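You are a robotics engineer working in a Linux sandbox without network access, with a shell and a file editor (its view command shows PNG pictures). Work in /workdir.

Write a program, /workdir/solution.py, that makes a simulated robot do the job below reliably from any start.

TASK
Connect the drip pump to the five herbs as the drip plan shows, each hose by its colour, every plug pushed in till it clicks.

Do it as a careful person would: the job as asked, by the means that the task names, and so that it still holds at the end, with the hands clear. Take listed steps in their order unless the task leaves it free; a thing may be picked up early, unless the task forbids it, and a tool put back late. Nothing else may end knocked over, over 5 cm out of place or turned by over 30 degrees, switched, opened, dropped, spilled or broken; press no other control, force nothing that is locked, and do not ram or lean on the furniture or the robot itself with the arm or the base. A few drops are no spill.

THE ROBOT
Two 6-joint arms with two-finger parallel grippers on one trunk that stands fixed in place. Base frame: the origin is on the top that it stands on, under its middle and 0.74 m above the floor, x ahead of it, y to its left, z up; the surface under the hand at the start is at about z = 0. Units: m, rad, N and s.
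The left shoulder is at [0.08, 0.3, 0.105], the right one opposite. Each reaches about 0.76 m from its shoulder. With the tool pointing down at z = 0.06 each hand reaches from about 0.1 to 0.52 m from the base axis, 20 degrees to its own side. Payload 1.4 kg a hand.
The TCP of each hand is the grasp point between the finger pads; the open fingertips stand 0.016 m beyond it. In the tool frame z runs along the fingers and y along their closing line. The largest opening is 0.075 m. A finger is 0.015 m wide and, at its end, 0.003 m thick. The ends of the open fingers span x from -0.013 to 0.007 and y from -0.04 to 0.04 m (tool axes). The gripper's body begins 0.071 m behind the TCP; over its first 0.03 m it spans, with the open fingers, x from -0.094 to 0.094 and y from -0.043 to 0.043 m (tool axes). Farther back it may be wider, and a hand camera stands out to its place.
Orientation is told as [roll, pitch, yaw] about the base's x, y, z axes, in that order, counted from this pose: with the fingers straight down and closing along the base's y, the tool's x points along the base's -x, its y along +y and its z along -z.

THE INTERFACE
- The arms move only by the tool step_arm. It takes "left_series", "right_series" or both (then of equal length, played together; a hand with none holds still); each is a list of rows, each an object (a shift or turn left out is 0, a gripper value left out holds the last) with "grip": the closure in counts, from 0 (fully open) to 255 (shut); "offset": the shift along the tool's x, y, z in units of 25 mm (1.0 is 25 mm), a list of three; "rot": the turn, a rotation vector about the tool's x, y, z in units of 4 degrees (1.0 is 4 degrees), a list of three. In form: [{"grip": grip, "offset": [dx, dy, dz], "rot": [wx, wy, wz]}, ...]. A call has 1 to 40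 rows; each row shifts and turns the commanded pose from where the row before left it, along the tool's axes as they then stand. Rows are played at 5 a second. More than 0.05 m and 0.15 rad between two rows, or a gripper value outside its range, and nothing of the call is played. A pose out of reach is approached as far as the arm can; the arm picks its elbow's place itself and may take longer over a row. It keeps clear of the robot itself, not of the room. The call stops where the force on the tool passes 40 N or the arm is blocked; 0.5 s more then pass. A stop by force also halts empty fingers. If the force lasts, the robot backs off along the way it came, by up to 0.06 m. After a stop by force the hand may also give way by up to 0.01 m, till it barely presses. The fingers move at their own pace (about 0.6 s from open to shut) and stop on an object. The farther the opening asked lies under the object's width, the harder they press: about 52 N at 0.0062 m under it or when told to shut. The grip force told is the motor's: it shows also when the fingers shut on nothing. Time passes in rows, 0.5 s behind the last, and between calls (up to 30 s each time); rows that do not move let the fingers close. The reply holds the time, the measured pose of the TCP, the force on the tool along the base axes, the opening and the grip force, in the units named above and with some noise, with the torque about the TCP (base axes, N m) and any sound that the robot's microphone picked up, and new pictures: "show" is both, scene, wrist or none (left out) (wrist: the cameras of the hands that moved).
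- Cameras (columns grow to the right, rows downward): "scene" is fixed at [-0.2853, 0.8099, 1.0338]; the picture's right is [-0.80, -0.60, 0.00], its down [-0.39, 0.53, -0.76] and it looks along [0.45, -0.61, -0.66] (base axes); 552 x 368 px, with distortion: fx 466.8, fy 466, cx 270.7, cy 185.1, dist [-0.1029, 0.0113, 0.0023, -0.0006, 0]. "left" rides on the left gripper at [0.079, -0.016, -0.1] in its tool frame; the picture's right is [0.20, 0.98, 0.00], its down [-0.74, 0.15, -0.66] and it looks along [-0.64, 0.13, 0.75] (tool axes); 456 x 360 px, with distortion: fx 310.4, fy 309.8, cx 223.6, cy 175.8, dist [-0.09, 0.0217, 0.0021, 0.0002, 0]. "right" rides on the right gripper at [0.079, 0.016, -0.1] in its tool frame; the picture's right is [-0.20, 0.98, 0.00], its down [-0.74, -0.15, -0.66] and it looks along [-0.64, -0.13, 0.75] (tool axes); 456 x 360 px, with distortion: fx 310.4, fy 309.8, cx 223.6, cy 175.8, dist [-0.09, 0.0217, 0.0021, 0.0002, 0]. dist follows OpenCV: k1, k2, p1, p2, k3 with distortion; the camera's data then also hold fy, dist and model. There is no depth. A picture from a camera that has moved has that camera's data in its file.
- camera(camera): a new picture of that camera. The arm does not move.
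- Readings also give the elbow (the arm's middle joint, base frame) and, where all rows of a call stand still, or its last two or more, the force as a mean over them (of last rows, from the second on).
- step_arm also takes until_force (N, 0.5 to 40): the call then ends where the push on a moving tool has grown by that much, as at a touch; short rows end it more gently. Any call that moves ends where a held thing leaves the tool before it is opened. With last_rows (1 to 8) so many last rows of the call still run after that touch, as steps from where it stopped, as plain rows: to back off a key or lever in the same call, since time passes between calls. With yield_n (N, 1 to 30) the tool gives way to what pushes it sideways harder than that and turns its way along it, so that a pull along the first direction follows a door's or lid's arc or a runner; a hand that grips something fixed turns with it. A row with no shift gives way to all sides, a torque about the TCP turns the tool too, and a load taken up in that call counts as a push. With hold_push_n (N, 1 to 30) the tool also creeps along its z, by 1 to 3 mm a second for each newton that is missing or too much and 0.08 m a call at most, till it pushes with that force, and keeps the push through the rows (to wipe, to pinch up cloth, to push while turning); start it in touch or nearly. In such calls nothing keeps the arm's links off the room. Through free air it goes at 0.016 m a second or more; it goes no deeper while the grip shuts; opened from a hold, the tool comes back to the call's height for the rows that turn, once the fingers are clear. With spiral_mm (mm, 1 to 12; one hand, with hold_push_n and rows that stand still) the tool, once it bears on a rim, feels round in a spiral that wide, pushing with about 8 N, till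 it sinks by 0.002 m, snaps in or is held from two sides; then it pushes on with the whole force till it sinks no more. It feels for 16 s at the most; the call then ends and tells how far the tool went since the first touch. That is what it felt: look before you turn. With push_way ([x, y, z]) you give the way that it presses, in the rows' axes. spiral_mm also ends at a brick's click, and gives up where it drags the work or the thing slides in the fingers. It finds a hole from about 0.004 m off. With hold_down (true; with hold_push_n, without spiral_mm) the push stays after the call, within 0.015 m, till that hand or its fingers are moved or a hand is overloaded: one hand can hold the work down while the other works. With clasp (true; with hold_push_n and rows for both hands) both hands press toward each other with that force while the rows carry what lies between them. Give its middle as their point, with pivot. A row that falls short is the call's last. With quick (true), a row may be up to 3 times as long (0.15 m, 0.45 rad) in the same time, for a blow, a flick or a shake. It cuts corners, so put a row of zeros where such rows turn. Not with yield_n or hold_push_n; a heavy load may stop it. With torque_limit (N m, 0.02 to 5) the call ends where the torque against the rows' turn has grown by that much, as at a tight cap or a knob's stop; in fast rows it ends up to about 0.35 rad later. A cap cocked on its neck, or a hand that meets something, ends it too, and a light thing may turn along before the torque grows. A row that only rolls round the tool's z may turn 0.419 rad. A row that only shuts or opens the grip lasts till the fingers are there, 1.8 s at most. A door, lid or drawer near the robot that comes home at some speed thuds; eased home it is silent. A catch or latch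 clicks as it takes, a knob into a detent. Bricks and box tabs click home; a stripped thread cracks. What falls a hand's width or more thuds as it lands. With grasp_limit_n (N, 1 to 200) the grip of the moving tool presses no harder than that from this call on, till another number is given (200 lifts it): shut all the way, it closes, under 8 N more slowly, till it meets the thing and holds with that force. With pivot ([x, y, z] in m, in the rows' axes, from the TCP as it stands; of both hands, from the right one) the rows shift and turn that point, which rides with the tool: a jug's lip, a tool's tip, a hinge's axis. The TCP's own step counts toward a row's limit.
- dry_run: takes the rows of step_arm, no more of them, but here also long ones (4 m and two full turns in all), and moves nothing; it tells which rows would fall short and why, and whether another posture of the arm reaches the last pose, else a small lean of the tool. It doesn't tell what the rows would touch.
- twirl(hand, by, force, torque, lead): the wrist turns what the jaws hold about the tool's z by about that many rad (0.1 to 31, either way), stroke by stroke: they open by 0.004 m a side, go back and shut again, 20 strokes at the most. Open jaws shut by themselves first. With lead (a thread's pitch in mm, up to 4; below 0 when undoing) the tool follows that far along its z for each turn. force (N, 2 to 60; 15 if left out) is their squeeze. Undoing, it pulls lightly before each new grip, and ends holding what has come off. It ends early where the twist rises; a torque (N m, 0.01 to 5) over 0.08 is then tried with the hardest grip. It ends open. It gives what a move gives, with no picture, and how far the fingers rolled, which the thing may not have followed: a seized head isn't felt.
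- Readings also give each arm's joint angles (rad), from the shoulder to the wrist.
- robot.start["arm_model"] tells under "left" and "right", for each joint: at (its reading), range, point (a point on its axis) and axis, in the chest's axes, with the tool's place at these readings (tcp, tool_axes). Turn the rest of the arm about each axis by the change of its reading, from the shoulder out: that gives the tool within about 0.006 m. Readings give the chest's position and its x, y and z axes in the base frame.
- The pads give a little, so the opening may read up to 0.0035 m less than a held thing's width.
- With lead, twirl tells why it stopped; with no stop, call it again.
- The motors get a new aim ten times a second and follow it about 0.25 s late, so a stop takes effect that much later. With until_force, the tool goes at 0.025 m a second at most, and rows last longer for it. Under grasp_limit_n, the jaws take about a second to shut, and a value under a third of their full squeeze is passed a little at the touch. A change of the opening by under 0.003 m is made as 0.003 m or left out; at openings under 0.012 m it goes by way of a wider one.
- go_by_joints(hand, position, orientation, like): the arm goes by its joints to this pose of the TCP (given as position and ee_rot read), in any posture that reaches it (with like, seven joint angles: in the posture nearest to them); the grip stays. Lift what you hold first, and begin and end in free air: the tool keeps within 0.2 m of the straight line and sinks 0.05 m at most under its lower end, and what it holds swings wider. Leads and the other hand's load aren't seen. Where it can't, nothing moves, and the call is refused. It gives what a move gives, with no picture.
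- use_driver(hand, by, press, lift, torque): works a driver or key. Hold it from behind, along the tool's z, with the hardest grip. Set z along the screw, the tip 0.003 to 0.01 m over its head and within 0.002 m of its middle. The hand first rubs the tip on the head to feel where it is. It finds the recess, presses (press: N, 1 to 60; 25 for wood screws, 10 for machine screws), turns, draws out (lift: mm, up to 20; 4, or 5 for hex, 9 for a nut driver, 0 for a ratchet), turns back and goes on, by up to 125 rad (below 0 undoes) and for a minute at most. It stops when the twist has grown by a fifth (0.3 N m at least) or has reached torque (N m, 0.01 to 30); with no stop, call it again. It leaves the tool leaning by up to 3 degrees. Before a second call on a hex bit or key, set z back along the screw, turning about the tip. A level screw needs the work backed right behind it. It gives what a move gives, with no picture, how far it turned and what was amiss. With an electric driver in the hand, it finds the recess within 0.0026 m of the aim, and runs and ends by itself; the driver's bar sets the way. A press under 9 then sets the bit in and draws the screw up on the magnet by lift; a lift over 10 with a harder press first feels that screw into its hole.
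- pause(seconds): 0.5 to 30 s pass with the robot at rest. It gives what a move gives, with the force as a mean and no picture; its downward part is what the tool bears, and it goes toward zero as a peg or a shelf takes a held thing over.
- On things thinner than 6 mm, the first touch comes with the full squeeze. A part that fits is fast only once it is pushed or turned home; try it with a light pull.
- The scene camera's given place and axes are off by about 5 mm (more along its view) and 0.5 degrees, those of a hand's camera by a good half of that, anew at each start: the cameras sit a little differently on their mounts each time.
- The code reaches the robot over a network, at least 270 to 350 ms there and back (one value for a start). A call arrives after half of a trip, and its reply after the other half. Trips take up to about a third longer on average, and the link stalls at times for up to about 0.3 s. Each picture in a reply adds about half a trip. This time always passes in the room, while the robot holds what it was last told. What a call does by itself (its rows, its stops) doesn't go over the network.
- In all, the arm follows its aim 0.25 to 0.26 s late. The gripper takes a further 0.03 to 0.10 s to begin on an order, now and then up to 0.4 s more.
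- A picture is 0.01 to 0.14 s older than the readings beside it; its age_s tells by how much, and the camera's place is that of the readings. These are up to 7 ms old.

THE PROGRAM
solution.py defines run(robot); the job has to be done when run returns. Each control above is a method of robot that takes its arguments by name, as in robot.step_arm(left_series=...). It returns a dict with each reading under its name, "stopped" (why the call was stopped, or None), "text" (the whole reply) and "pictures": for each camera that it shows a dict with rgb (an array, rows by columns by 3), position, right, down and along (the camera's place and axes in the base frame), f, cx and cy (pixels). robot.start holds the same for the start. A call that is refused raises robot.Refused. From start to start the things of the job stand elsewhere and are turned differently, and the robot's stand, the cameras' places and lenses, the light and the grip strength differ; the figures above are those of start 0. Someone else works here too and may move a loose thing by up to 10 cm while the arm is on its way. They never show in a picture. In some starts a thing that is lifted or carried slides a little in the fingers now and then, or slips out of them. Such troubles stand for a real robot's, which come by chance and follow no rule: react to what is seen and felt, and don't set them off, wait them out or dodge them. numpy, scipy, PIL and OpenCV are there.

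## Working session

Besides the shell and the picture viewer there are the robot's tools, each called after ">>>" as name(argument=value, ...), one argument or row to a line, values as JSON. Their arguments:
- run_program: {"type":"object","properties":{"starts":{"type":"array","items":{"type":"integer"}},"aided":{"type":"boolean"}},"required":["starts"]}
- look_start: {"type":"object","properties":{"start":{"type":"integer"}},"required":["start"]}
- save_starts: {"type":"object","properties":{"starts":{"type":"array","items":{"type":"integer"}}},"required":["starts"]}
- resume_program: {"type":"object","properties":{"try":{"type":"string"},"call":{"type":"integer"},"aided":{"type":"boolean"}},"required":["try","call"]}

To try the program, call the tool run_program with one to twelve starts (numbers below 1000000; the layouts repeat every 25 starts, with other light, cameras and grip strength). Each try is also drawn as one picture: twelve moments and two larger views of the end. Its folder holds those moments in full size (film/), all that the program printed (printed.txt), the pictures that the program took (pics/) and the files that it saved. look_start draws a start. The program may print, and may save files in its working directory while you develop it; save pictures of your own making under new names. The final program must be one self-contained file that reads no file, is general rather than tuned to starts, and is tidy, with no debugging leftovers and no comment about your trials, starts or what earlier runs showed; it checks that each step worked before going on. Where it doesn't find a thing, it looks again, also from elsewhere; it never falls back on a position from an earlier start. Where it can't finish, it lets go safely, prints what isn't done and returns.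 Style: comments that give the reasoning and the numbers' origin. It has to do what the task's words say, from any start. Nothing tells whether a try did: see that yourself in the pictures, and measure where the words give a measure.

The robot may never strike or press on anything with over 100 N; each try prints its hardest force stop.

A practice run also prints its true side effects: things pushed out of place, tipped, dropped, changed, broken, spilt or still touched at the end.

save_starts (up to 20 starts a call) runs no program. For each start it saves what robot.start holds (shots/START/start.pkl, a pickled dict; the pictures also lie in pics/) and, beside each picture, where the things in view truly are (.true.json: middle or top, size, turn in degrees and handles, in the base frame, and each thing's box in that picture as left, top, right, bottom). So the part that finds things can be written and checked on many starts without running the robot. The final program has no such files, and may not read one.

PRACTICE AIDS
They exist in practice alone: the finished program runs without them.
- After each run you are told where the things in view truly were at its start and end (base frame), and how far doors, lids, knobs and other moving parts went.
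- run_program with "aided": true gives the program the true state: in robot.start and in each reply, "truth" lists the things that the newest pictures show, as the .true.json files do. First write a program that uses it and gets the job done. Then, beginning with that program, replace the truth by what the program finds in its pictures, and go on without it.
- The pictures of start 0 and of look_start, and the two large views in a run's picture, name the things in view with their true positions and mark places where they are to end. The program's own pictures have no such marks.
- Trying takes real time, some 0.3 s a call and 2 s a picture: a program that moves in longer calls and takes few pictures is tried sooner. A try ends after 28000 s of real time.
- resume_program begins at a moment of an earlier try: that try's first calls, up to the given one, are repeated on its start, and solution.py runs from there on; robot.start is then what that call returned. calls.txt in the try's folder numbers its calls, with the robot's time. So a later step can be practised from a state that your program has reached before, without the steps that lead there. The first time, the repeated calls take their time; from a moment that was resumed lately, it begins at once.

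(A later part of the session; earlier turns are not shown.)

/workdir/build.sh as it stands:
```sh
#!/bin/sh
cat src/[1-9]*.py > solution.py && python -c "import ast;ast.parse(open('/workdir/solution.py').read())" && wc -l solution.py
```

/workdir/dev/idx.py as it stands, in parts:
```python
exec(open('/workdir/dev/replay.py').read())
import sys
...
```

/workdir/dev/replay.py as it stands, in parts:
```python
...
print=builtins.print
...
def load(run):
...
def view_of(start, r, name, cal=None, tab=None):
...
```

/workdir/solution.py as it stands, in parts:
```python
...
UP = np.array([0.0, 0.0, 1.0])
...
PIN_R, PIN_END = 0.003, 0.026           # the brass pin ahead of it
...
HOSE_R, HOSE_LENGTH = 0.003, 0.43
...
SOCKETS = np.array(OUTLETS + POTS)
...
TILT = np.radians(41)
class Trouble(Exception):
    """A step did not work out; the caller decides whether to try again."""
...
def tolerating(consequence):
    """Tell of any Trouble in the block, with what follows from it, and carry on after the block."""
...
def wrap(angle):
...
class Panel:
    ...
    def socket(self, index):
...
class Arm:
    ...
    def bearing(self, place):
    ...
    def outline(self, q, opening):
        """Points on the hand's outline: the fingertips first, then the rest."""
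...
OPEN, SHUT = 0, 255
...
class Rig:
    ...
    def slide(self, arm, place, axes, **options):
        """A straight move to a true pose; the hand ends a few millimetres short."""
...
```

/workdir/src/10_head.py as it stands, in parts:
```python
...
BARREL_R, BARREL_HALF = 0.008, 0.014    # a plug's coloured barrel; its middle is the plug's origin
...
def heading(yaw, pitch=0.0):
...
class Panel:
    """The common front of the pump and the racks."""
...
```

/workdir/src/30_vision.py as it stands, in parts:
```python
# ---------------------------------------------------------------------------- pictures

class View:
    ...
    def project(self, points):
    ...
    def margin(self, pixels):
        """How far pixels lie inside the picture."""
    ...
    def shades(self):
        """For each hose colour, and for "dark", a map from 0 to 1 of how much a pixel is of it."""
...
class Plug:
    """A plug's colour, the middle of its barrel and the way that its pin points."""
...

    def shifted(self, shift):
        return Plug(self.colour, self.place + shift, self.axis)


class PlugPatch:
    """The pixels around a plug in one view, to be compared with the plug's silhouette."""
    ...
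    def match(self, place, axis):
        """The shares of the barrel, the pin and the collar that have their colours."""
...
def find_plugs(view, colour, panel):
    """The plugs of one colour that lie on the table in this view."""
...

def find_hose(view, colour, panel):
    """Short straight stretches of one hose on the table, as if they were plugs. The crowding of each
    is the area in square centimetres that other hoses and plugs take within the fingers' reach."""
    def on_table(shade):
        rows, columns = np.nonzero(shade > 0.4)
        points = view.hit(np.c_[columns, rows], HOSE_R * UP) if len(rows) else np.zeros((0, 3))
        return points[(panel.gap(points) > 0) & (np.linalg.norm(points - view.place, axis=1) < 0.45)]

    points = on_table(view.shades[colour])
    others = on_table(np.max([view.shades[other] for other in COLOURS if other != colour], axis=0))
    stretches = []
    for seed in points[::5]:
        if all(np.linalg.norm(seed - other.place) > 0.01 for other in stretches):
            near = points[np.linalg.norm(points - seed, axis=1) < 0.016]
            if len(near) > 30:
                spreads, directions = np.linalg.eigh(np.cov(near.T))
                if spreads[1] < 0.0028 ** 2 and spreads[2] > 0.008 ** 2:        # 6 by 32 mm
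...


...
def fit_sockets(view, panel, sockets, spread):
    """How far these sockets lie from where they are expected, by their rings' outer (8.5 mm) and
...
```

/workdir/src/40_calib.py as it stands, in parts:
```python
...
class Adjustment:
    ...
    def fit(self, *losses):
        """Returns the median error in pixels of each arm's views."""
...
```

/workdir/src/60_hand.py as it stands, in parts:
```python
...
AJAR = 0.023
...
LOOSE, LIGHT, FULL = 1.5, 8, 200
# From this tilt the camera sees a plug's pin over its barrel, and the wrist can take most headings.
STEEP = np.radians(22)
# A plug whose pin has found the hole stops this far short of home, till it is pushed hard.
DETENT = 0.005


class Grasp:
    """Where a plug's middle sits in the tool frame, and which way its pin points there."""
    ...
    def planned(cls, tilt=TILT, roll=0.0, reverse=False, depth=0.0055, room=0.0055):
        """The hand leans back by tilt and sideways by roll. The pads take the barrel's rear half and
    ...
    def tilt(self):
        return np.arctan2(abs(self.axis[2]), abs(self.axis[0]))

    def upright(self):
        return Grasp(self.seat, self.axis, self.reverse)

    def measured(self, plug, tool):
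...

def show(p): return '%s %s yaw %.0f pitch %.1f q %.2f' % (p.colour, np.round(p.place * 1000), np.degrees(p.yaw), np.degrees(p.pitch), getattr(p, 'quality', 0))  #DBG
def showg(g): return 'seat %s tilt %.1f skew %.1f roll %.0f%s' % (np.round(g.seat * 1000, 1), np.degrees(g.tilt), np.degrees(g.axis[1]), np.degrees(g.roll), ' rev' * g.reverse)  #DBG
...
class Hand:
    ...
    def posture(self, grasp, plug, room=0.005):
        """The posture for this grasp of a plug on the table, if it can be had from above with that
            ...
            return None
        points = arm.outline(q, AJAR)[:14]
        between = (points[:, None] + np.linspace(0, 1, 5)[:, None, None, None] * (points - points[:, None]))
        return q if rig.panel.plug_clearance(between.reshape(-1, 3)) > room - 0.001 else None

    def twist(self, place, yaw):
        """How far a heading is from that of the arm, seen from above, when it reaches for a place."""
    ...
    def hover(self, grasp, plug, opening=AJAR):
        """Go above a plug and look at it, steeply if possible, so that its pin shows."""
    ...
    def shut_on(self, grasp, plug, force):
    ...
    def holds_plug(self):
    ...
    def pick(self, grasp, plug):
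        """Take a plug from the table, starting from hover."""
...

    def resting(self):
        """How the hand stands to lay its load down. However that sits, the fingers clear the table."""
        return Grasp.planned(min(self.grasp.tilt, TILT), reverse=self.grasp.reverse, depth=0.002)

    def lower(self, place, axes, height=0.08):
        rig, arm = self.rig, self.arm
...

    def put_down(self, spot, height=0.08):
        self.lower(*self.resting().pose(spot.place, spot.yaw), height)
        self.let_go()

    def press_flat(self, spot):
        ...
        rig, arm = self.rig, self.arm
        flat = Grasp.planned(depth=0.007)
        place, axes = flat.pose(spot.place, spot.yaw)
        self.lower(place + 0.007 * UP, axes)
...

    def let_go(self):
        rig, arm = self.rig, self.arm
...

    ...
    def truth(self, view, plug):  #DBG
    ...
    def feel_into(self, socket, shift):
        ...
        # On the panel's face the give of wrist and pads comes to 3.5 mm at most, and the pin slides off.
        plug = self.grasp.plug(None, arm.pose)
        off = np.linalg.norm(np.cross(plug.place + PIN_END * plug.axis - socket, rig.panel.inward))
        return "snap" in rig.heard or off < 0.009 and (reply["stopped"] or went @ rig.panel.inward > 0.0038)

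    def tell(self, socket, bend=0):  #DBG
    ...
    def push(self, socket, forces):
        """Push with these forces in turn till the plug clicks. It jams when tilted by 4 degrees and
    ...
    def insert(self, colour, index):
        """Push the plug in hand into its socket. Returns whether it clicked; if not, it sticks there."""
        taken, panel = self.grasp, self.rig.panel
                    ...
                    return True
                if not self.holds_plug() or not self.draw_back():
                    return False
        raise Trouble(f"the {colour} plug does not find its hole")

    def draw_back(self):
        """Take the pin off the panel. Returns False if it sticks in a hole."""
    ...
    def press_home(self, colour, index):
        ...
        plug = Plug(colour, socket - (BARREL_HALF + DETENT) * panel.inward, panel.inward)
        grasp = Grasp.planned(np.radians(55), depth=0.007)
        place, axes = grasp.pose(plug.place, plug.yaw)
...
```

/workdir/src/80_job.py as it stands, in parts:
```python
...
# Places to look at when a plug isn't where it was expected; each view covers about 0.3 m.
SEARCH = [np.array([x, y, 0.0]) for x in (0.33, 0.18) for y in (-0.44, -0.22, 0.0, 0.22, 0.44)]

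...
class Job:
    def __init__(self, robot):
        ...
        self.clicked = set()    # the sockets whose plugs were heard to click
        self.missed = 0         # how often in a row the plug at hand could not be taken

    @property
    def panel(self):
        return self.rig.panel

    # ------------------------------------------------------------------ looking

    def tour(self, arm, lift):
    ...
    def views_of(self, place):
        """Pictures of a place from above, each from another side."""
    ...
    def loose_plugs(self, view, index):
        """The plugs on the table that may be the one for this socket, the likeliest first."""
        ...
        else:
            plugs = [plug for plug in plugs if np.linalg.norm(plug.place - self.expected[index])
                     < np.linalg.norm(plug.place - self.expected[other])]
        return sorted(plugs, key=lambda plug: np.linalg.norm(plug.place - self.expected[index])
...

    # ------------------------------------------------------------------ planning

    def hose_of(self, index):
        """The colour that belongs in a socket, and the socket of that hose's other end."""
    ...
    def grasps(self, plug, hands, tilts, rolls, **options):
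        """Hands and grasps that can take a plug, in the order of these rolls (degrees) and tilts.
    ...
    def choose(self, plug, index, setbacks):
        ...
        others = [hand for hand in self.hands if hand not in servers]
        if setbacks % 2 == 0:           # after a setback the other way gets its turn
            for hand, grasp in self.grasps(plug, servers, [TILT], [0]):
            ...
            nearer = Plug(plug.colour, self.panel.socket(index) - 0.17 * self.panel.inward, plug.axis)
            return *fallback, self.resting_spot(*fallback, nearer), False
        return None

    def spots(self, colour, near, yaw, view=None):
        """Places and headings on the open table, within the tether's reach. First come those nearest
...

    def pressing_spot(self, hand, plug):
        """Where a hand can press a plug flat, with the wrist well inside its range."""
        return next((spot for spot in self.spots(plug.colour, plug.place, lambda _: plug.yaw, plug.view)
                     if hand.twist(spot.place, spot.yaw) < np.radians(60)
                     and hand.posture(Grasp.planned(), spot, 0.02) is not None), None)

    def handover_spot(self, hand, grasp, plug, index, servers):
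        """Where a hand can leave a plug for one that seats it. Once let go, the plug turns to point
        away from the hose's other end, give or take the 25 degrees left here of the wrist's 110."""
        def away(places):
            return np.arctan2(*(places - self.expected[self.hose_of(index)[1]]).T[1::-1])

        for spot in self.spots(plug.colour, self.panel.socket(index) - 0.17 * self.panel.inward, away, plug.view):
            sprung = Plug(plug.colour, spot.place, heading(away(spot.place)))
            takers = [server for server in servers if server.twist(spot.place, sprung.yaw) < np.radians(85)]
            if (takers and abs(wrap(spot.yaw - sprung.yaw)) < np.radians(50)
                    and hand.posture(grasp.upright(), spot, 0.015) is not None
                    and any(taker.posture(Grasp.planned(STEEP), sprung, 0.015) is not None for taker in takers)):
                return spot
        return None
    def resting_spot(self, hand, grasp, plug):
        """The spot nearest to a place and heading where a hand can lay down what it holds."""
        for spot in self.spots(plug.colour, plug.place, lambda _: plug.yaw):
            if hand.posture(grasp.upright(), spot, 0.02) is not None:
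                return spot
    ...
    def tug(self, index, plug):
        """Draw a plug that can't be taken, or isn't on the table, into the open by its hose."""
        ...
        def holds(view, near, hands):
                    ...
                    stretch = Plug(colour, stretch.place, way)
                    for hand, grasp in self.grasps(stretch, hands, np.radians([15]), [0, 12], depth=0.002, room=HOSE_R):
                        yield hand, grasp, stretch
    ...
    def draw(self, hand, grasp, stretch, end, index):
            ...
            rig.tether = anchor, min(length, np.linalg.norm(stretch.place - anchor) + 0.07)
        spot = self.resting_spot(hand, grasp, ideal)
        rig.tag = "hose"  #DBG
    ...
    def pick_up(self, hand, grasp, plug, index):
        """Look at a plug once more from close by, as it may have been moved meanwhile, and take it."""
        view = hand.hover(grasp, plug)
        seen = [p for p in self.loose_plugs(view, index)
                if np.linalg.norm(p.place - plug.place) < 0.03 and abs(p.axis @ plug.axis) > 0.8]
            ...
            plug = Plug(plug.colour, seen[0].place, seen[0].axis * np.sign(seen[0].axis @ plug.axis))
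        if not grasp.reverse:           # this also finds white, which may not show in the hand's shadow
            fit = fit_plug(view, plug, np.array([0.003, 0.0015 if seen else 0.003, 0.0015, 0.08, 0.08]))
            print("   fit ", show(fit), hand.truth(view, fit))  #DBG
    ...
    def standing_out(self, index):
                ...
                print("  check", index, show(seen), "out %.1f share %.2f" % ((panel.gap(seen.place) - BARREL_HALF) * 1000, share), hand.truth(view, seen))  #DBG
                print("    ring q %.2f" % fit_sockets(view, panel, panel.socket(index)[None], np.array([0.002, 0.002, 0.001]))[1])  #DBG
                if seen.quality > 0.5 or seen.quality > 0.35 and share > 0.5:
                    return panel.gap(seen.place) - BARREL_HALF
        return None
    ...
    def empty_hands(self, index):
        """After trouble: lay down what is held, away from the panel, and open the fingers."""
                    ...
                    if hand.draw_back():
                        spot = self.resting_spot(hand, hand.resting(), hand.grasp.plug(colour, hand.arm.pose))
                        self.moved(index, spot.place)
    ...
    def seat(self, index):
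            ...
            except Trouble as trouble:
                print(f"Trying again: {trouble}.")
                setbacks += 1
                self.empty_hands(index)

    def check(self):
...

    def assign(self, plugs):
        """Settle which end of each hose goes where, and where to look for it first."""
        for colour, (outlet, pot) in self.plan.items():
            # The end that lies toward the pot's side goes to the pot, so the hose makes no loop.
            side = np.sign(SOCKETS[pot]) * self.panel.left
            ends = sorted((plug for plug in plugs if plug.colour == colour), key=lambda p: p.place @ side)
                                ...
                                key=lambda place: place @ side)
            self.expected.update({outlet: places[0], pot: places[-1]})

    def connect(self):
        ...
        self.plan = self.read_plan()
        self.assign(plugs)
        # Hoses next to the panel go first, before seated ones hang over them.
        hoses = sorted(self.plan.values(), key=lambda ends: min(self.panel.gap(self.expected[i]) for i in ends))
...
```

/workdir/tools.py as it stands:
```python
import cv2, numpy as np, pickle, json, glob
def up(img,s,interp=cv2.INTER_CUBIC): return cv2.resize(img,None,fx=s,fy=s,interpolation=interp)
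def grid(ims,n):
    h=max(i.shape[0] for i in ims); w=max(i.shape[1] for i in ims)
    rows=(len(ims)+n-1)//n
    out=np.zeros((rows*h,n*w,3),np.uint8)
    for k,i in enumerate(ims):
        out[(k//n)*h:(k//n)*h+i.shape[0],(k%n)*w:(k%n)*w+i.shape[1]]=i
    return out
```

```bash
cd /workdir && python3 - <<'EOF'
def sub(f, a, b):
    s=open(f).read()
    assert s.count(a)==1, (f, s.count(a), a)
    open(f,'w').write(s.replace(a,b))
V='src/30_vision.py'
sub(V,'''def find_hose(view''','''def locate_plug(views, guess):
    """The pose of a plug that may be off the table, from its silhouettes in several views. The first
    view shows it in line with the guess. The result's barrel is its colour's share in each view."""
    sight = views[0].place - guess.place
    places = guess.place + np.outer((np.arange(BARREL_R, 0.1, 0.002) - guess.place[2]) / sight[2], sight)
    # On that line the barrel is where the other views have most of its colour.
    place = places[np.argmax(sum(
        cv2.remap(cv2.GaussianBlur(view.shades[guess.colour], (0, 0), 0.006 * view.focal / 0.28),
                  view.project(places)[None].astype(np.float32), None, cv2.INTER_LINEAR) for view in views[1:]))]
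    patches = [PlugPatch(view, guess.colour, place) for view in views]

    def misfit(pose, blur=0.5):
        return np.concatenate([patch.misfit(pose[:3], heading(*pose[3:]), blur) for patch in patches])

    starts = [np.r_[place, np.radians([yaw, pitch])] for yaw in range(0, 360, 30) for pitch in (-60, -20, 20, 60)]
    pose = min((least_squares(misfit, start, x_scale=[0.002] * 3 + [0.1] * 2, max_nfev=15, ftol=1e-3)
                for start in sorted(starts, key=lambda start: np.square(misfit(start, 1.0)).sum())[:5]),
               key=lambda fit: fit.cost).x
    plug = Plug(guess.colour, pose[:3], heading(*pose[3:]))
    plug.barrel = [patch.match(plug.place, plug.axis)[0] for patch in patches]
    return plug


def find_hose(view''')
EOF
cat > dev/aloft.py <<'EOF'
exec(open('/workdir/dev/replay.py').read())
import sys,time
for run in sys.argv[1].split(','):
    start,log=load(run); P=Panel(*log[-1]['panel']); gauge=np.array([0.4305-P.middle[0],0,0])
    F=[i for i,r in enumerate(log) if r['tag'] in('find','hover') and r['pictures']]
    done=set()
    for a in range(len(F)-1):
        i=F[a]
        for t in log[i]['truth']:
            if not t['name'].endswith(' plug') or t['centre'][0]>0.41: continue
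            raised=t['centre'][2]>0.0125
            if raised==(len(sys.argv)>2): continue
            key=(t['name'],tuple(np.round(np.array(t['centre'])/0.02)))
            if key in done or log[i]['tag']!='find': continue
            col=t['name'].split()[0]
            vs=[]
            for j in F[a:a+4]:
                if any(u['name']==t['name'] and np.linalg.norm(np.subtract(u['centre'],t['centre']))<0.002 for u in log[j]['truth']):
                    v=view_of(start,log[j],[n for n in log[j]['pictures']][0]); c=np.array(t['centre'])-gauge
                    if v.margin(v.project(c))[0]>15 and np.linalg.norm(c-v.place)<0.4 and all(np.linalg.norm(v.place-w.place)>0.06 for w in vs): vs.append(v)
                if j==i and not vs: break
            if len(vs)<2: continue
            vs=vs[:3]; c=np.array(t['centre'])-gauge
            g=[p for p in find_plugs(vs[0],col,P) if np.linalg.norm(p.pixel-vs[0].project(c)[0])<15]
            if not g: print(run,i,col,'not found',t['centre'],t['tilt']); continue
            done.add(key); t0=time.time()
            p=locate_plug(vs,g[0])
            print(run[4:],i,col,'n',len(vs),'true',np.round(c*1000),t['tilt']-90,'err',np.round((p.place+0.0035*p.axis-c)*1000),'pitch %.0f yaw %.0f (flat %.0f)'%(np.degrees(p.pitch),np.degrees(p.yaw),np.degrees(g[0].yaw)),np.round(p.barrel,2),'%.1fs'%(time.time()-t0))
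EOF
python3 dev/aloft.py 027_start27,027_start29,027_start30,027_start48,026_start4,027_start46,027_start32 2>&1 | cut -c1-170 | head -70
```

```text
027_start27 269 red not found [0.231, 0.046, 0.049] 161
start27 270 red n 2 true [229.  46.  49.] 71 err [0. 1. 4.] pitch 73 yaw 152 (flat 94) [0.85 0.85] 0.5s
start27 298 red n 3 true [212. 146.  51.] 83 err [1. 1. 3.] pitch 80 yaw -49 (flat -34) [0.85 0.89 0.84] 0.5s
start27 315 red n 2 true [144. 155.  26.] 32 err [1. 0. 1.] pitch 35 yaw -91 (flat -78) [0.92 0.94] 0.3s
start27 346 red n 3 true [226. 289.  40.] 54 err [-0.  2.  3.] pitch 57 yaw 163 (flat 128) [0.87 0.65 0.65] 0.6s
027_start27 471 red not found [0.181, 0.283, 0.041] 139
start27 505 red n 2 true [174. 269.  49.] 64 err [0. 3. 4.] pitch 66 yaw 51 (flat 14) [0.88 0.86] 0.6s
start27 558 red n 2 true [143. 185.  46.] 58 err [-0.  2.  5.] pitch 59 yaw 94 (flat 65) [0.88 0.91] 0.4s
start27 598 red n 3 true [106.  59.  49.] 65 err [2. 1. 5.] pitch 65 yaw 132 (flat -82) [0.76 0.78 0.83] 1.0s
start27 614 red n 2 true [108.  58.  50.] 67 err [2. 2. 4.] pitch 68 yaw 146 (flat -122) [0.72 0.82] 0.4s
027_start27 631 red not found [0.133, 0.126, 0.045] 145
start27 632 red n 2 true [131. 126.  45.] 55 err [-1. -1.  7.] pitch 50 yaw 121 (flat 77) [0.91 0.87] 0.4s
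027_start27 650 red not found [0.114, 0.122, 0.049] 153
start27 651 red n 3 true [112. 122.  49.] 63 err [ 6.  6. -4.] pitch 60 yaw 108 (flat 62) [0.9  0.83 0.36] 0.7s
start29 83 blue n 2 true [181.  25.  13.] 0 err [ 1. -1.  3.] pitch 1 yaw 136 (flat 136) [0.87 0.92] 0.7s
027_start29 199 green not found [0.366, -0.081, 0.051] 115
start29 202 green n 2 true [358. -79.  52.] 26 err [ 3. -0.  1.] pitch 57 yaw 9 (flat 18) [0.9  0.66] 0.5s
start29 330 white n 2 true [339. 148.  36.] 12 err [0. 0. 3.] pitch 6 yaw 16 (flat 15) [0.89 0.8 ] 0.4s
027_start30 313 white not found [0.35, 0.228, 0.045] 107
start30 314 white n 3 true [345. 228.  45.] 17 err [1. 3. 2.] pitch 10 yaw 11 (flat 21) [0.72 0.83 0.89] 0.7s
start48 1283 white n 2 true [252. 315.  24.] 5 err [-3.  6.  7.] pitch 7 yaw 91 (flat 85) [0.82 0.66] 0.3s
start48 1537 yellow n 3 true [ 351. -274.   19.] -6 err [2. 4. 2.] pitch -7 yaw -32 (flat -37) [0.61 0.54 0.64] 1.0s
027_start48 1567 yellow not found [0.35, -0.23, 0.019] 86
start48 1568 yellow n 2 true [ 348. -230.   19.] -4 err [ 4.  2. -1.] pitch -8 yaw -21 (flat -18) [0.81 0.61] 0.7s
start48 1634 yellow n 2 true [ 364. -224.   34.] 15 err [1. 4. 3.] pitch 11 yaw -20 (flat -17) [0.94 0.94] 0.4s
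start48 1687 yellow n 2 true [ 370. -224.   26.] 10 err [-10.   7.   4.] pitch -22 yaw 166 (flat -14) [0.83 0.77] 0.5s
start48 1780 yellow n 2 true [ 378. -204.   13.] -2 err [-19.   5.  12.] pitch -22 yaw 177 (flat -2) [0.78 0.67] 0.7s
start48 1871 yellow n 2 true [339.  62.  21.] -6 err [-2.  4.  1.] pitch -3 yaw 5 (flat 3) [0.78 0.58] 0.4s
start4 80 blue n 2 true [182.  25.  13.] 0 err [-4.  0.  9.] pitch 7 yaw 138 (flat 136) [0.87 0.91] 0.4s
start4 630 green n 2 true [331. -53.  30.] 8 err [-0. -0.  4.] pitch 1 yaw 32 (flat 32) [0.89 0.91] 0.3s
start4 651 green n 2 true [ 338. -103.   31.] 7 err [ 1. -1.  1.] pitch 4 yaw -15 (flat -13) [0.88 0.9 ] 0.5s
start46 45 red n 2 true [262. -19.  14.] 3 err [0. 5. 3.] pitch 1 yaw 54 (flat 53) [0.87 0.86] 0.3s
027_start46 195 green not found [0.385, -0.139, 0.058] 118
027_start46 196 green not found [0.385, -0.139, 0.058] 118
start46 197 green n 3 true [ 386. -139.   58.] 28 err [3. 6. 1.] pitch 44 yaw 14 (flat 26) [0.85 0.89 0.42] 1.0s
```

```bash
cd /workdir && python3 - <<'EOF'
def sub(f, a, b):
    s=open(f).read()
    assert s.count(a)==1, (f, s.count(a), a)
    open(f,'w').write(s.replace(a,b))
V='src/30_vision.py'; H='src/60_hand.py'; J='src/80_job.py'
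sub(V,'''        return np.concatenate([patch.misfit(pose[:3], heading(*pose[3:]), blur) for patch in patches])
''','''        return np.concatenate([patch.misfit(pose[:3], heading(*pose[3:]), blur) * 0.001 / patch.pixel
                               for patch in patches])
''')
sub(V,'''    """The pose of a plug that may be off the table, from its silhouettes in several views. The first
    view shows it in line with the guess. The result's barrel is its colour's share in each view."""''',
'''    """The pose of a plug that may be off the table, from its silhouettes in several views, of which
    near ones count more. The first view shows it in line with the guess."""''')
sub(V,'''    plug.barrel = [patch.match(plug.place, plug.axis)[0] for patch in patches]
''','''    plug.view, plug.views = views[0], views
    plug.shares = [patch.match(plug.place, plug.axis)[0] for patch in patches]
''')
sub(V,'''    def shifted(self, shift):''','''    @property
    def aloft(self):
        """Whether it lies on other hoses or is held up by its own, which keeps the bends it is given."""
        return self.place[2] > 0.014 or abs(self.pitch) > 0.25

    def shifted(self, shift):''')

sub(H,'''        return np.arctan2(abs(self.axis[2]), abs(self.axis[0]))
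''','''        forward = -self.axis if self.reverse else self.axis
        return np.arctan2(forward[2], -forward[0])
''')
sub(H,'''def show(p): return''','''def flattening(tilt):
    """The grasps by way of which a plug held at this tilt is pressed flat. A larger step than these
    would push it up between the fingers instead of turning it."""
    return [Grasp.planned(step, depth=0.007) for step in (0, TILT / 2, TILT) if step > tilt + 0.07 or step == TILT]


def show(p): return''')
sub(H,'''        points = arm.outline(q, AJAR)[:14]
        between''','''        points = arm.outline(q, AJAR)
        if points[4:, 2].min() < 0.003:
            return None
        points = points[:14]            # the fingers; points between their corners count, too
        between''')
sub(H,'''        if not grasp.reverse:
            # A last look''','''        if not grasp.reverse and abs(plug.pitch) < 0.35:
            # A last look''')
sub(H,'''        return Grasp.planned(min(self.grasp.tilt, TILT), reverse''','''        return Grasp.planned(np.clip(self.grasp.tilt, 0, TILT), reverse''')
s=open(H).read()
a=s.index('        flat = Grasp.planned(depth=0.007)\n'); b=s.index('    def let_go(self')
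s=s[:a]+'''        for i, flat in enumerate(flattening(self.grasp.tilt)):
            place, axes = flat.pose(spot.place, spot.yaw)
            if i:
                rig.slide(arm, place + 0.008 * UP, axes, rest=1)
            else:
                self.lower(place + 0.007 * UP, axes)
            # Straight down the arm gives 0.25 mm per newton, so this presses with some 12 N.
            rig.tag = "flat"  #DBG
            rig.slide(arm, place - 0.003 * UP, axes, rest=2, step=0.005, grip=SHUT, grasp_limit_n=LOOSE)
            print("   pressed", np.round((arm.pose[0] - place) * 1000, 1), "grip", rig.reply[arm.name + "_grasp_force"], "F", np.round(arm.force), [(t["centre"][2], t["tilt"]) for t in rig.reply.get("truth", []) if t["name"] == spot.colour + " plug" and np.linalg.norm(t["centre"] - spot.place) < 0.04])  #DBG
            self.shut_on(flat, Plug(spot.colour, flat.plug(None, arm.pose).place, spot.axis), LIGHT)
            rig.slide(arm, place + 0.01 * UP, axes)

'''+s[b:]
open(H,'w').write(s)
sub(H,'''        plug = self.grasp.plug(None, arm.pose)
        off = np.linalg.norm(np.cross(plug.place + PIN_END * plug.axis - socket, rig.panel.inward))
        return "snap" in rig.heard or off < 0.009 and (reply["stopped"] or went @ rig.panel.inward > 0.0038)
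''','''        sunk = reply["stopped"] or went @ rig.panel.inward > 0.0038
        return "snap" in rig.heard or sunk and self.astray(socket) < 0.009

    def astray(self, socket):
        """How far the pin's end seems to be from a socket's axis."""
        plug = self.grasp.plug(None, self.arm.pose)
        return np.linalg.norm(np.cross(plug.place + PIN_END * plug.axis - socket, self.rig.panel.inward))
''')
sub(H,'''                if not self.holds_plug() or not self.draw_back():
                    return False
''','''                # A pin that isn't in its hole slides off under the push.
                if not self.holds_plug() or self.astray(socket) < 0.005 or not self.draw_back():
                    return False
''')
sub(H,'''Returns whether it clicked; if not, it sticks there."""''','''Returns whether it clicked; if not, it is in the hole."""''')

sub(J,'''SEARCH = [np.array([x, y, 0.0]) for x in (0.33, 0.18) for y in (-0.44, -0.22, 0.0, 0.22, 0.44)]''',
'''SEARCH = [np.array([x, y, 0.0]) for x in (0.33, 0.18) for y in (-0.48, -0.24, 0.0, 0.24, 0.48)]
# How far the hand may lean sideways to get at a plug, in degrees: readily, and if it has to.
EASY_ROLLS, HARD_ROLLS = [0, 12], [22, 30]''')
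sub(J,'''        self.missed = 0         # how often in a row the plug at hand could not be taken
''','''        self.missed = 0         # how often in a row the plug at hand could not be taken
        self.awkward = set()    # the sockets whose plugs have given trouble
''')
s=open(J).read()
a=s.index('        else:\n            plugs = [plug for plug in plugs if np.linalg.norm(plug.place - self.expected[index])'); b=s.index('    # ------------------------------------------------------------------ planning')
s=s[:a]+'''        else:                           # of two loose ends, each points to its own socket's side
            side = np.sign(SOCKETS[index] - SOCKETS[other]) * self.panel.left
            plugs = [plug for plug in plugs if np.linalg.norm(plug.place - self.expected[index])
                     < np.linalg.norm(plug.place - self.expected[other]) + 0.3 * plug.axis @ side]
        return sorted(plugs, key=lambda plug: np.linalg.norm(plug.place - self.expected[index])
                      + 0.1 * (3 - plug.barrel - plug.pin - plug.collar))

    def find(self, index):
        """The loose plug for a socket, as it lies now; None if it isn't on the open table."""
        colour, other = self.hose_of(index)
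        expected, views = self.expected[index], []

        def sighting(place, count):
            for view in itertools.islice(self.views_of(place), count):
                views.append(view)
                for plug in self.loose_plugs(view, index):
                    return plug
            return None

        places = sorted(SEARCH, key=lambda place: np.linalg.norm(place - expected))
        for place, count in [(expected, 3)] + [(place, 1) for place in places]:
            plug = sighting(place, count)
            if plug and not (plug.whole and plug.range < 0.38):     # too far off to tell its way
                self.expected[index] = plug.place
                plug = sighting(plug.place, 3)
            self.expected[index] = plug.place if plug else expected
            if plug:
                print("  found", show(plug), "match %.2f %.2f %.2f" % (plug.barrel, plug.pin, plug.collar), "moved %.0f" % (1000 * np.linalg.norm(plug.place - expected)))  #DBG
                return self.triangulate(plug) if index in self.awkward else plug
        # It is hidden or off the table, beyond the last of its hose that shows.
        stretches = [stretch.place for view in views for stretch in find_hose(view, colour, self.panel)]
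        spans = [np.linalg.norm(place - self.expected[other]) for place in stretches]
        self.expected[index] = max(((span, place) for span, place in zip(spans, stretches) if 0.1 < span < HOSE_LENGTH),
                                   key=lambda item: item[0], default=(0, expected))[1]
        print("  not found; hose ends at", np.round(self.expected[index] * 1000), len(stretches))  #DBG
        return None

    def triangulate(self, plug):
        """One view misplaces a plug that doesn't lie on the table, so look from two more sides."""
        views = (view for view in self.views_of(plug.place) if np.linalg.norm(view.place - plug.view.place) > 0.08)
        views = [plug.view, *itertools.islice(views, 2)]
        if len(views) > 1:
            found = locate_plug(views, plug)
            print("  located", show(found), np.round(found.shares, 2), self.hands[0].truth(None, found))  #DBG
            if found.aloft and sorted(found.shares)[-2] > 0.55:
                return found
        return plug

'''+s[b:]
a=s.index('        if setbacks % 2 == 0:'); b=s.index('    def spots(self')
s=s[:a]+'''        if plug.pitch > np.radians(45):
            # Its hose lets a rearing plug yield by 25 degrees, so the heading can partly suit the arm.
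            suits = heading(np.mean([hand.arm.bearing(plug.place) for hand in servers or others]))
            aside = np.cross(UP, plug.axis + 0.4 * suits)
            plug.axis = np.cross(np.cross(aside, plug.axis), aside)
            plug.axis /= np.linalg.norm(plug.axis)
        if setbacks % 2 == 0 and not plug.aloft:        # after a setback the other way gets its turn
            for hand, grasp in self.grasps(plug, servers, [TILT], [0]):
                return hand, grasp, None, True
        fallback = None
        for rolls in (EASY_ROLLS, HARD_ROLLS):
            for hands, reverse in ((servers, False), (others, False), (servers, True), (others, True)):
                onward = hands is servers and not reverse
                tilts = np.array([STEEP, STEEP / 3, TILT])
                if plug.aloft:          # as far as the hand can, it follows the plug's pitch
                    tilts = [*np.clip(tilts + (-plug.pitch if reverse else plug.pitch), 0, FLATTEST), TILT, STEEP]
                # Pressing flat pushes the plug further up between the fingers, so that needs room.
                ways = self.grasps(plug, hands, dict.fromkeys(tilts), rolls, reverse=reverse,
                                   depth=0.003 if onward and not plug.aloft else 0.0055)
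                for hand, grasp in itertools.islice(ways, 1):
                    spot = (self.pressing_spot(hand, grasp, plug) if onward
                            else self.handover_spot(hand, grasp, plug, index, servers))
                    if spot:
                        return hand, grasp, spot, onward
                    fallback = fallback or (hand, grasp)
        if fallback:                    # at least nearer to the socket
            nearer = Plug(plug.colour, self.panel.socket(index) - 0.17 * self.panel.inward, plug.axis)
            return *fallback, self.resting_spot(*fallback, nearer), False
        return None

    def lies_open(self, plug):
        """Whether some hand can readily take a plug."""
        return any(hand.posture(Grasp.planned(tilt, way * np.radians(roll), reverse), plug) is not None
                   for roll in EASY_ROLLS for way in (1, -1) for tilt in (STEEP, STEEP / 3, TILT)
                   for reverse in (False, True) for hand in self.hands)

'''+s[b:]
open(J,'w').write(s)
sub(J,'''    def pressing_spot(self, hand, plug):''','''    def pressing_spot(self, hand, grasp, plug):''')
sub(J,'''        return next((spot for spot in self.spots(plug.colour, plug.place, lambda _: plug.yaw, plug.view)
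                     if hand.twist(spot.place, spot.yaw) < np.radians(60)
                     and hand.posture(Grasp.planned(), spot, 0.02) is not None), None)
''','''        steps = flattening(-np.inf if plug.aloft else grasp.tilt)
        return next((spot for spot in self.spots(plug.colour, plug.place, lambda _: plug.yaw, plug.view)
                     if hand.twist(spot.place, spot.yaw) < np.radians(60)
                     and all(hand.posture(step, spot, 0.02) is not None for step in steps)), None)
''')
sub(J,'''        def away(places):
            return np.arctan2(*(places - self.expected[self.hose_of(index)[1]]).T[1::-1])

        for spot in self.spots(plug.colour, self.panel.socket(index) - 0.17 * self.panel.inward, away, plug.view):
''','''        end, socket = self.expected[self.hose_of(index)[1]], self.panel.socket(index)
        # Pushed far back along itself, the hose would kink.
        span = min(np.linalg.norm(plug.place - end), np.linalg.norm(socket - end)) - 0.08

        def away(places):
            return np.arctan2(*(places - end).T[1::-1])

        for spot in self.spots(plug.colour, socket - 0.17 * self.panel.inward, away, plug.view):
''')
sub(J,'''            if (takers and abs(wrap(spot.yaw - sprung.yaw)) < np.radians(50)
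                    and hand.posture(grasp.upright(), spot, 0.015) is not None
''','''            if (takers and abs(wrap(spot.yaw - sprung.yaw)) < np.radians(50)
                    and np.linalg.norm(spot.place - end) > span
                    and hand.posture(grasp.laid_down(plug), spot, 0.015) is not None
''')
sub(J,'''            if hand.posture(grasp.upright(), spot, 0.02) is not None:''','''            if hand.posture(grasp, spot, 0.02) is not None:''')
sub(J,'''            return *fallback, self.resting_spot(*fallback, nearer), False
''','''            hand, grasp = fallback
            return hand, grasp, self.resting_spot(hand, grasp.laid_down(plug), nearer), False
''')
sub(J,'''        spot = self.resting_spot(hand, grasp, ideal)''','''        spot = self.resting_spot(hand, grasp.laid_down(), ideal)''')
sub(J,'''self.resting_spot(hand, hand.resting(), hand.grasp.plug''','''self.resting_spot(hand, hand.grasp.laid_down(), hand.grasp.plug''')
sub(H,'''    def upright(self):
        return Grasp(self.seat, self.axis, self.reverse)
''','''    def laid_down(self, plug=None):
        """How the hand stands to lay down its load, or a plug that it is yet to take with this grasp.
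        However that sits, the fingers and the camera clear the table."""
        pitch = (-plug.pitch if self.reverse else plug.pitch) if plug else 0
        return Grasp.planned(np.clip(self.tilt - pitch, 0, TILT), reverse=self.reverse, depth=0.002)
''')
s=open(H).read()
a=s.index('    def resting(self)'); b=s.index('    def lower(self')
s=s[:a]+s[b:]
open(H,'w').write(s)
sub(H,'self.lower(*self.resting().pose(','self.lower(*self.grasp.laid_down().pose(')
sub(H,'''STEEP = np.radians(22)
''','''STEEP = np.radians(22)
# At the sockets' height the hand can lean back this far before its camera nears the table.
FLATTEST = np.radians(55)
''')
sub(H,'Grasp.planned(np.radians(55), depth=0.007)','Grasp.planned(FLATTEST, depth=0.007)')
sub(J,'''        view = hand.hover(grasp, plug)
        seen = [p for p''','''        if plug.aloft:                  # up there it has no neighbours, and its place is less sure
            seen = locate_plug(plug.views + [hand.hover(grasp, plug, AJAR + 0.01)], plug)
            print("   seen aloft", show(seen), np.round(seen.shares, 2), hand.truth(None, seen))  #DBG
            if seen.shares[-1] < 0.45 or np.linalg.norm(seen.place - plug.place) > 0.02:
                raise Trouble(f"the {plug.colour} plug is not where it was seen")
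            axis = seen.axis - np.cross(UP, heading(plug.yaw)) * (np.cross(UP, heading(plug.yaw)) @ seen.axis)
            trusted = axis @ heading(plug.yaw) > 0 and seen.axis @ plug.axis > 0.7
            return hand.pick(grasp, Plug(plug.colour, seen.place, axis / np.linalg.norm(axis) if trusted else plug.axis))
        view = hand.hover(grasp, plug)
        seen = [p for p''')
sub(J,'''                print(f"Trying again: {trouble}.")
                setbacks += 1
''','''                print(f"Trying again: {trouble}.")
                setbacks += 1
                self.awkward.add(index)
''')
sub(J,'''                print("    ring q %.2f" % fit_sockets(view, panel, panel.socket(index)[None], np.array([0.002, 0.002, 0.001]))[1])  #DBG
                if seen.quality > 0.5 or seen.quality > 0.35 and share > 0.5:
''','''                ring = fit_sockets(view, panel, panel.socket(index)[None], np.array([0.002, 0.002, 0.001]))[1]
                print("    ring q %.2f" % ring)  #DBG
                # A bare ring shows 0.7 of its edges or more, one with a plug in it about 0.3.
                if ring < 0.6 and (seen.quality > 0.5 or seen.quality > 0.35 and share > 0.5):
''')
sub(J,'''    def assign(self, plugs):
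        """Settle which end of each hose goes where, and where to look for it first."""
        for colour''','''    def assign(self, plugs):
        """Settle which end of each hose goes where, and where to look for it first. Returns the sockets
        whose plugs were not seen to lie open."""
        doubtful = []
        for colour''')
sub(J,'''            self.expected.update({outlet: places[0], pot: places[-1]})
''','''            for index, place in ((outlet, places[0]), (pot, places[-1])):
                self.expected[index] = place
                if not any(plug.place is place and self.lies_open(plug) for plug in ends):
                    doubtful.append(index)
        return doubtful

    def lay_open(self, index):
        """Draw a plug into the open while no hose is plugged in that this could pull out again."""
        print("open", index, self.hose_of(index)[0], "t %.0f" % self.rig.reply["time"])  #DBG
        for _ in range(3):
            with tolerating("Trying again"):
                plug = self.find(index)
                if plug and self.lies_open(plug):
                    return
                self.tug(index, plug)
            self.empty_hands(index)
''')
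sub(J,'''        self.assign(plugs)
''','''        for index in self.assign(plugs):
            self.lay_open(index)
''')
sub(J,"np.radians([15]), [0, 12], depth","np.radians([15]), EASY_ROLLS, depth")
EOF
./build.sh && python3 -c "import ast;ast.parse(open('solution.py').read())"; grep -h -A1 "  check" runs/027_*/dbg.txt | awk '/check/{s=$0} /ring/{match(s,/ q [0-9.]+/); q=substr(s,RSTART+3,4); match(s,/share [0-9.]+/); sh=substr(s,RSTART+6,4); print (sh>0.3?"seated":"empty"), q, $3}' | sort | awk '{k=$1; n[k]++; if(!(k in a)||$2<a[k])a[k]=$2; if($2>b[k])b[k]=$2; if(!(k in c)||$3<c[k])c[k]=$3; if($3>d[k])d[k]=$3} END{for(k in n)print k,n[k],"q",a[k],b[k],"ring",c[k],d[k]}'
```

```text
1956 solution.py
seated 168 q 0.52 0.78 ring 0.19 0.37
empty 97 q 0.18 0.42 ring 0.76 0.82
```

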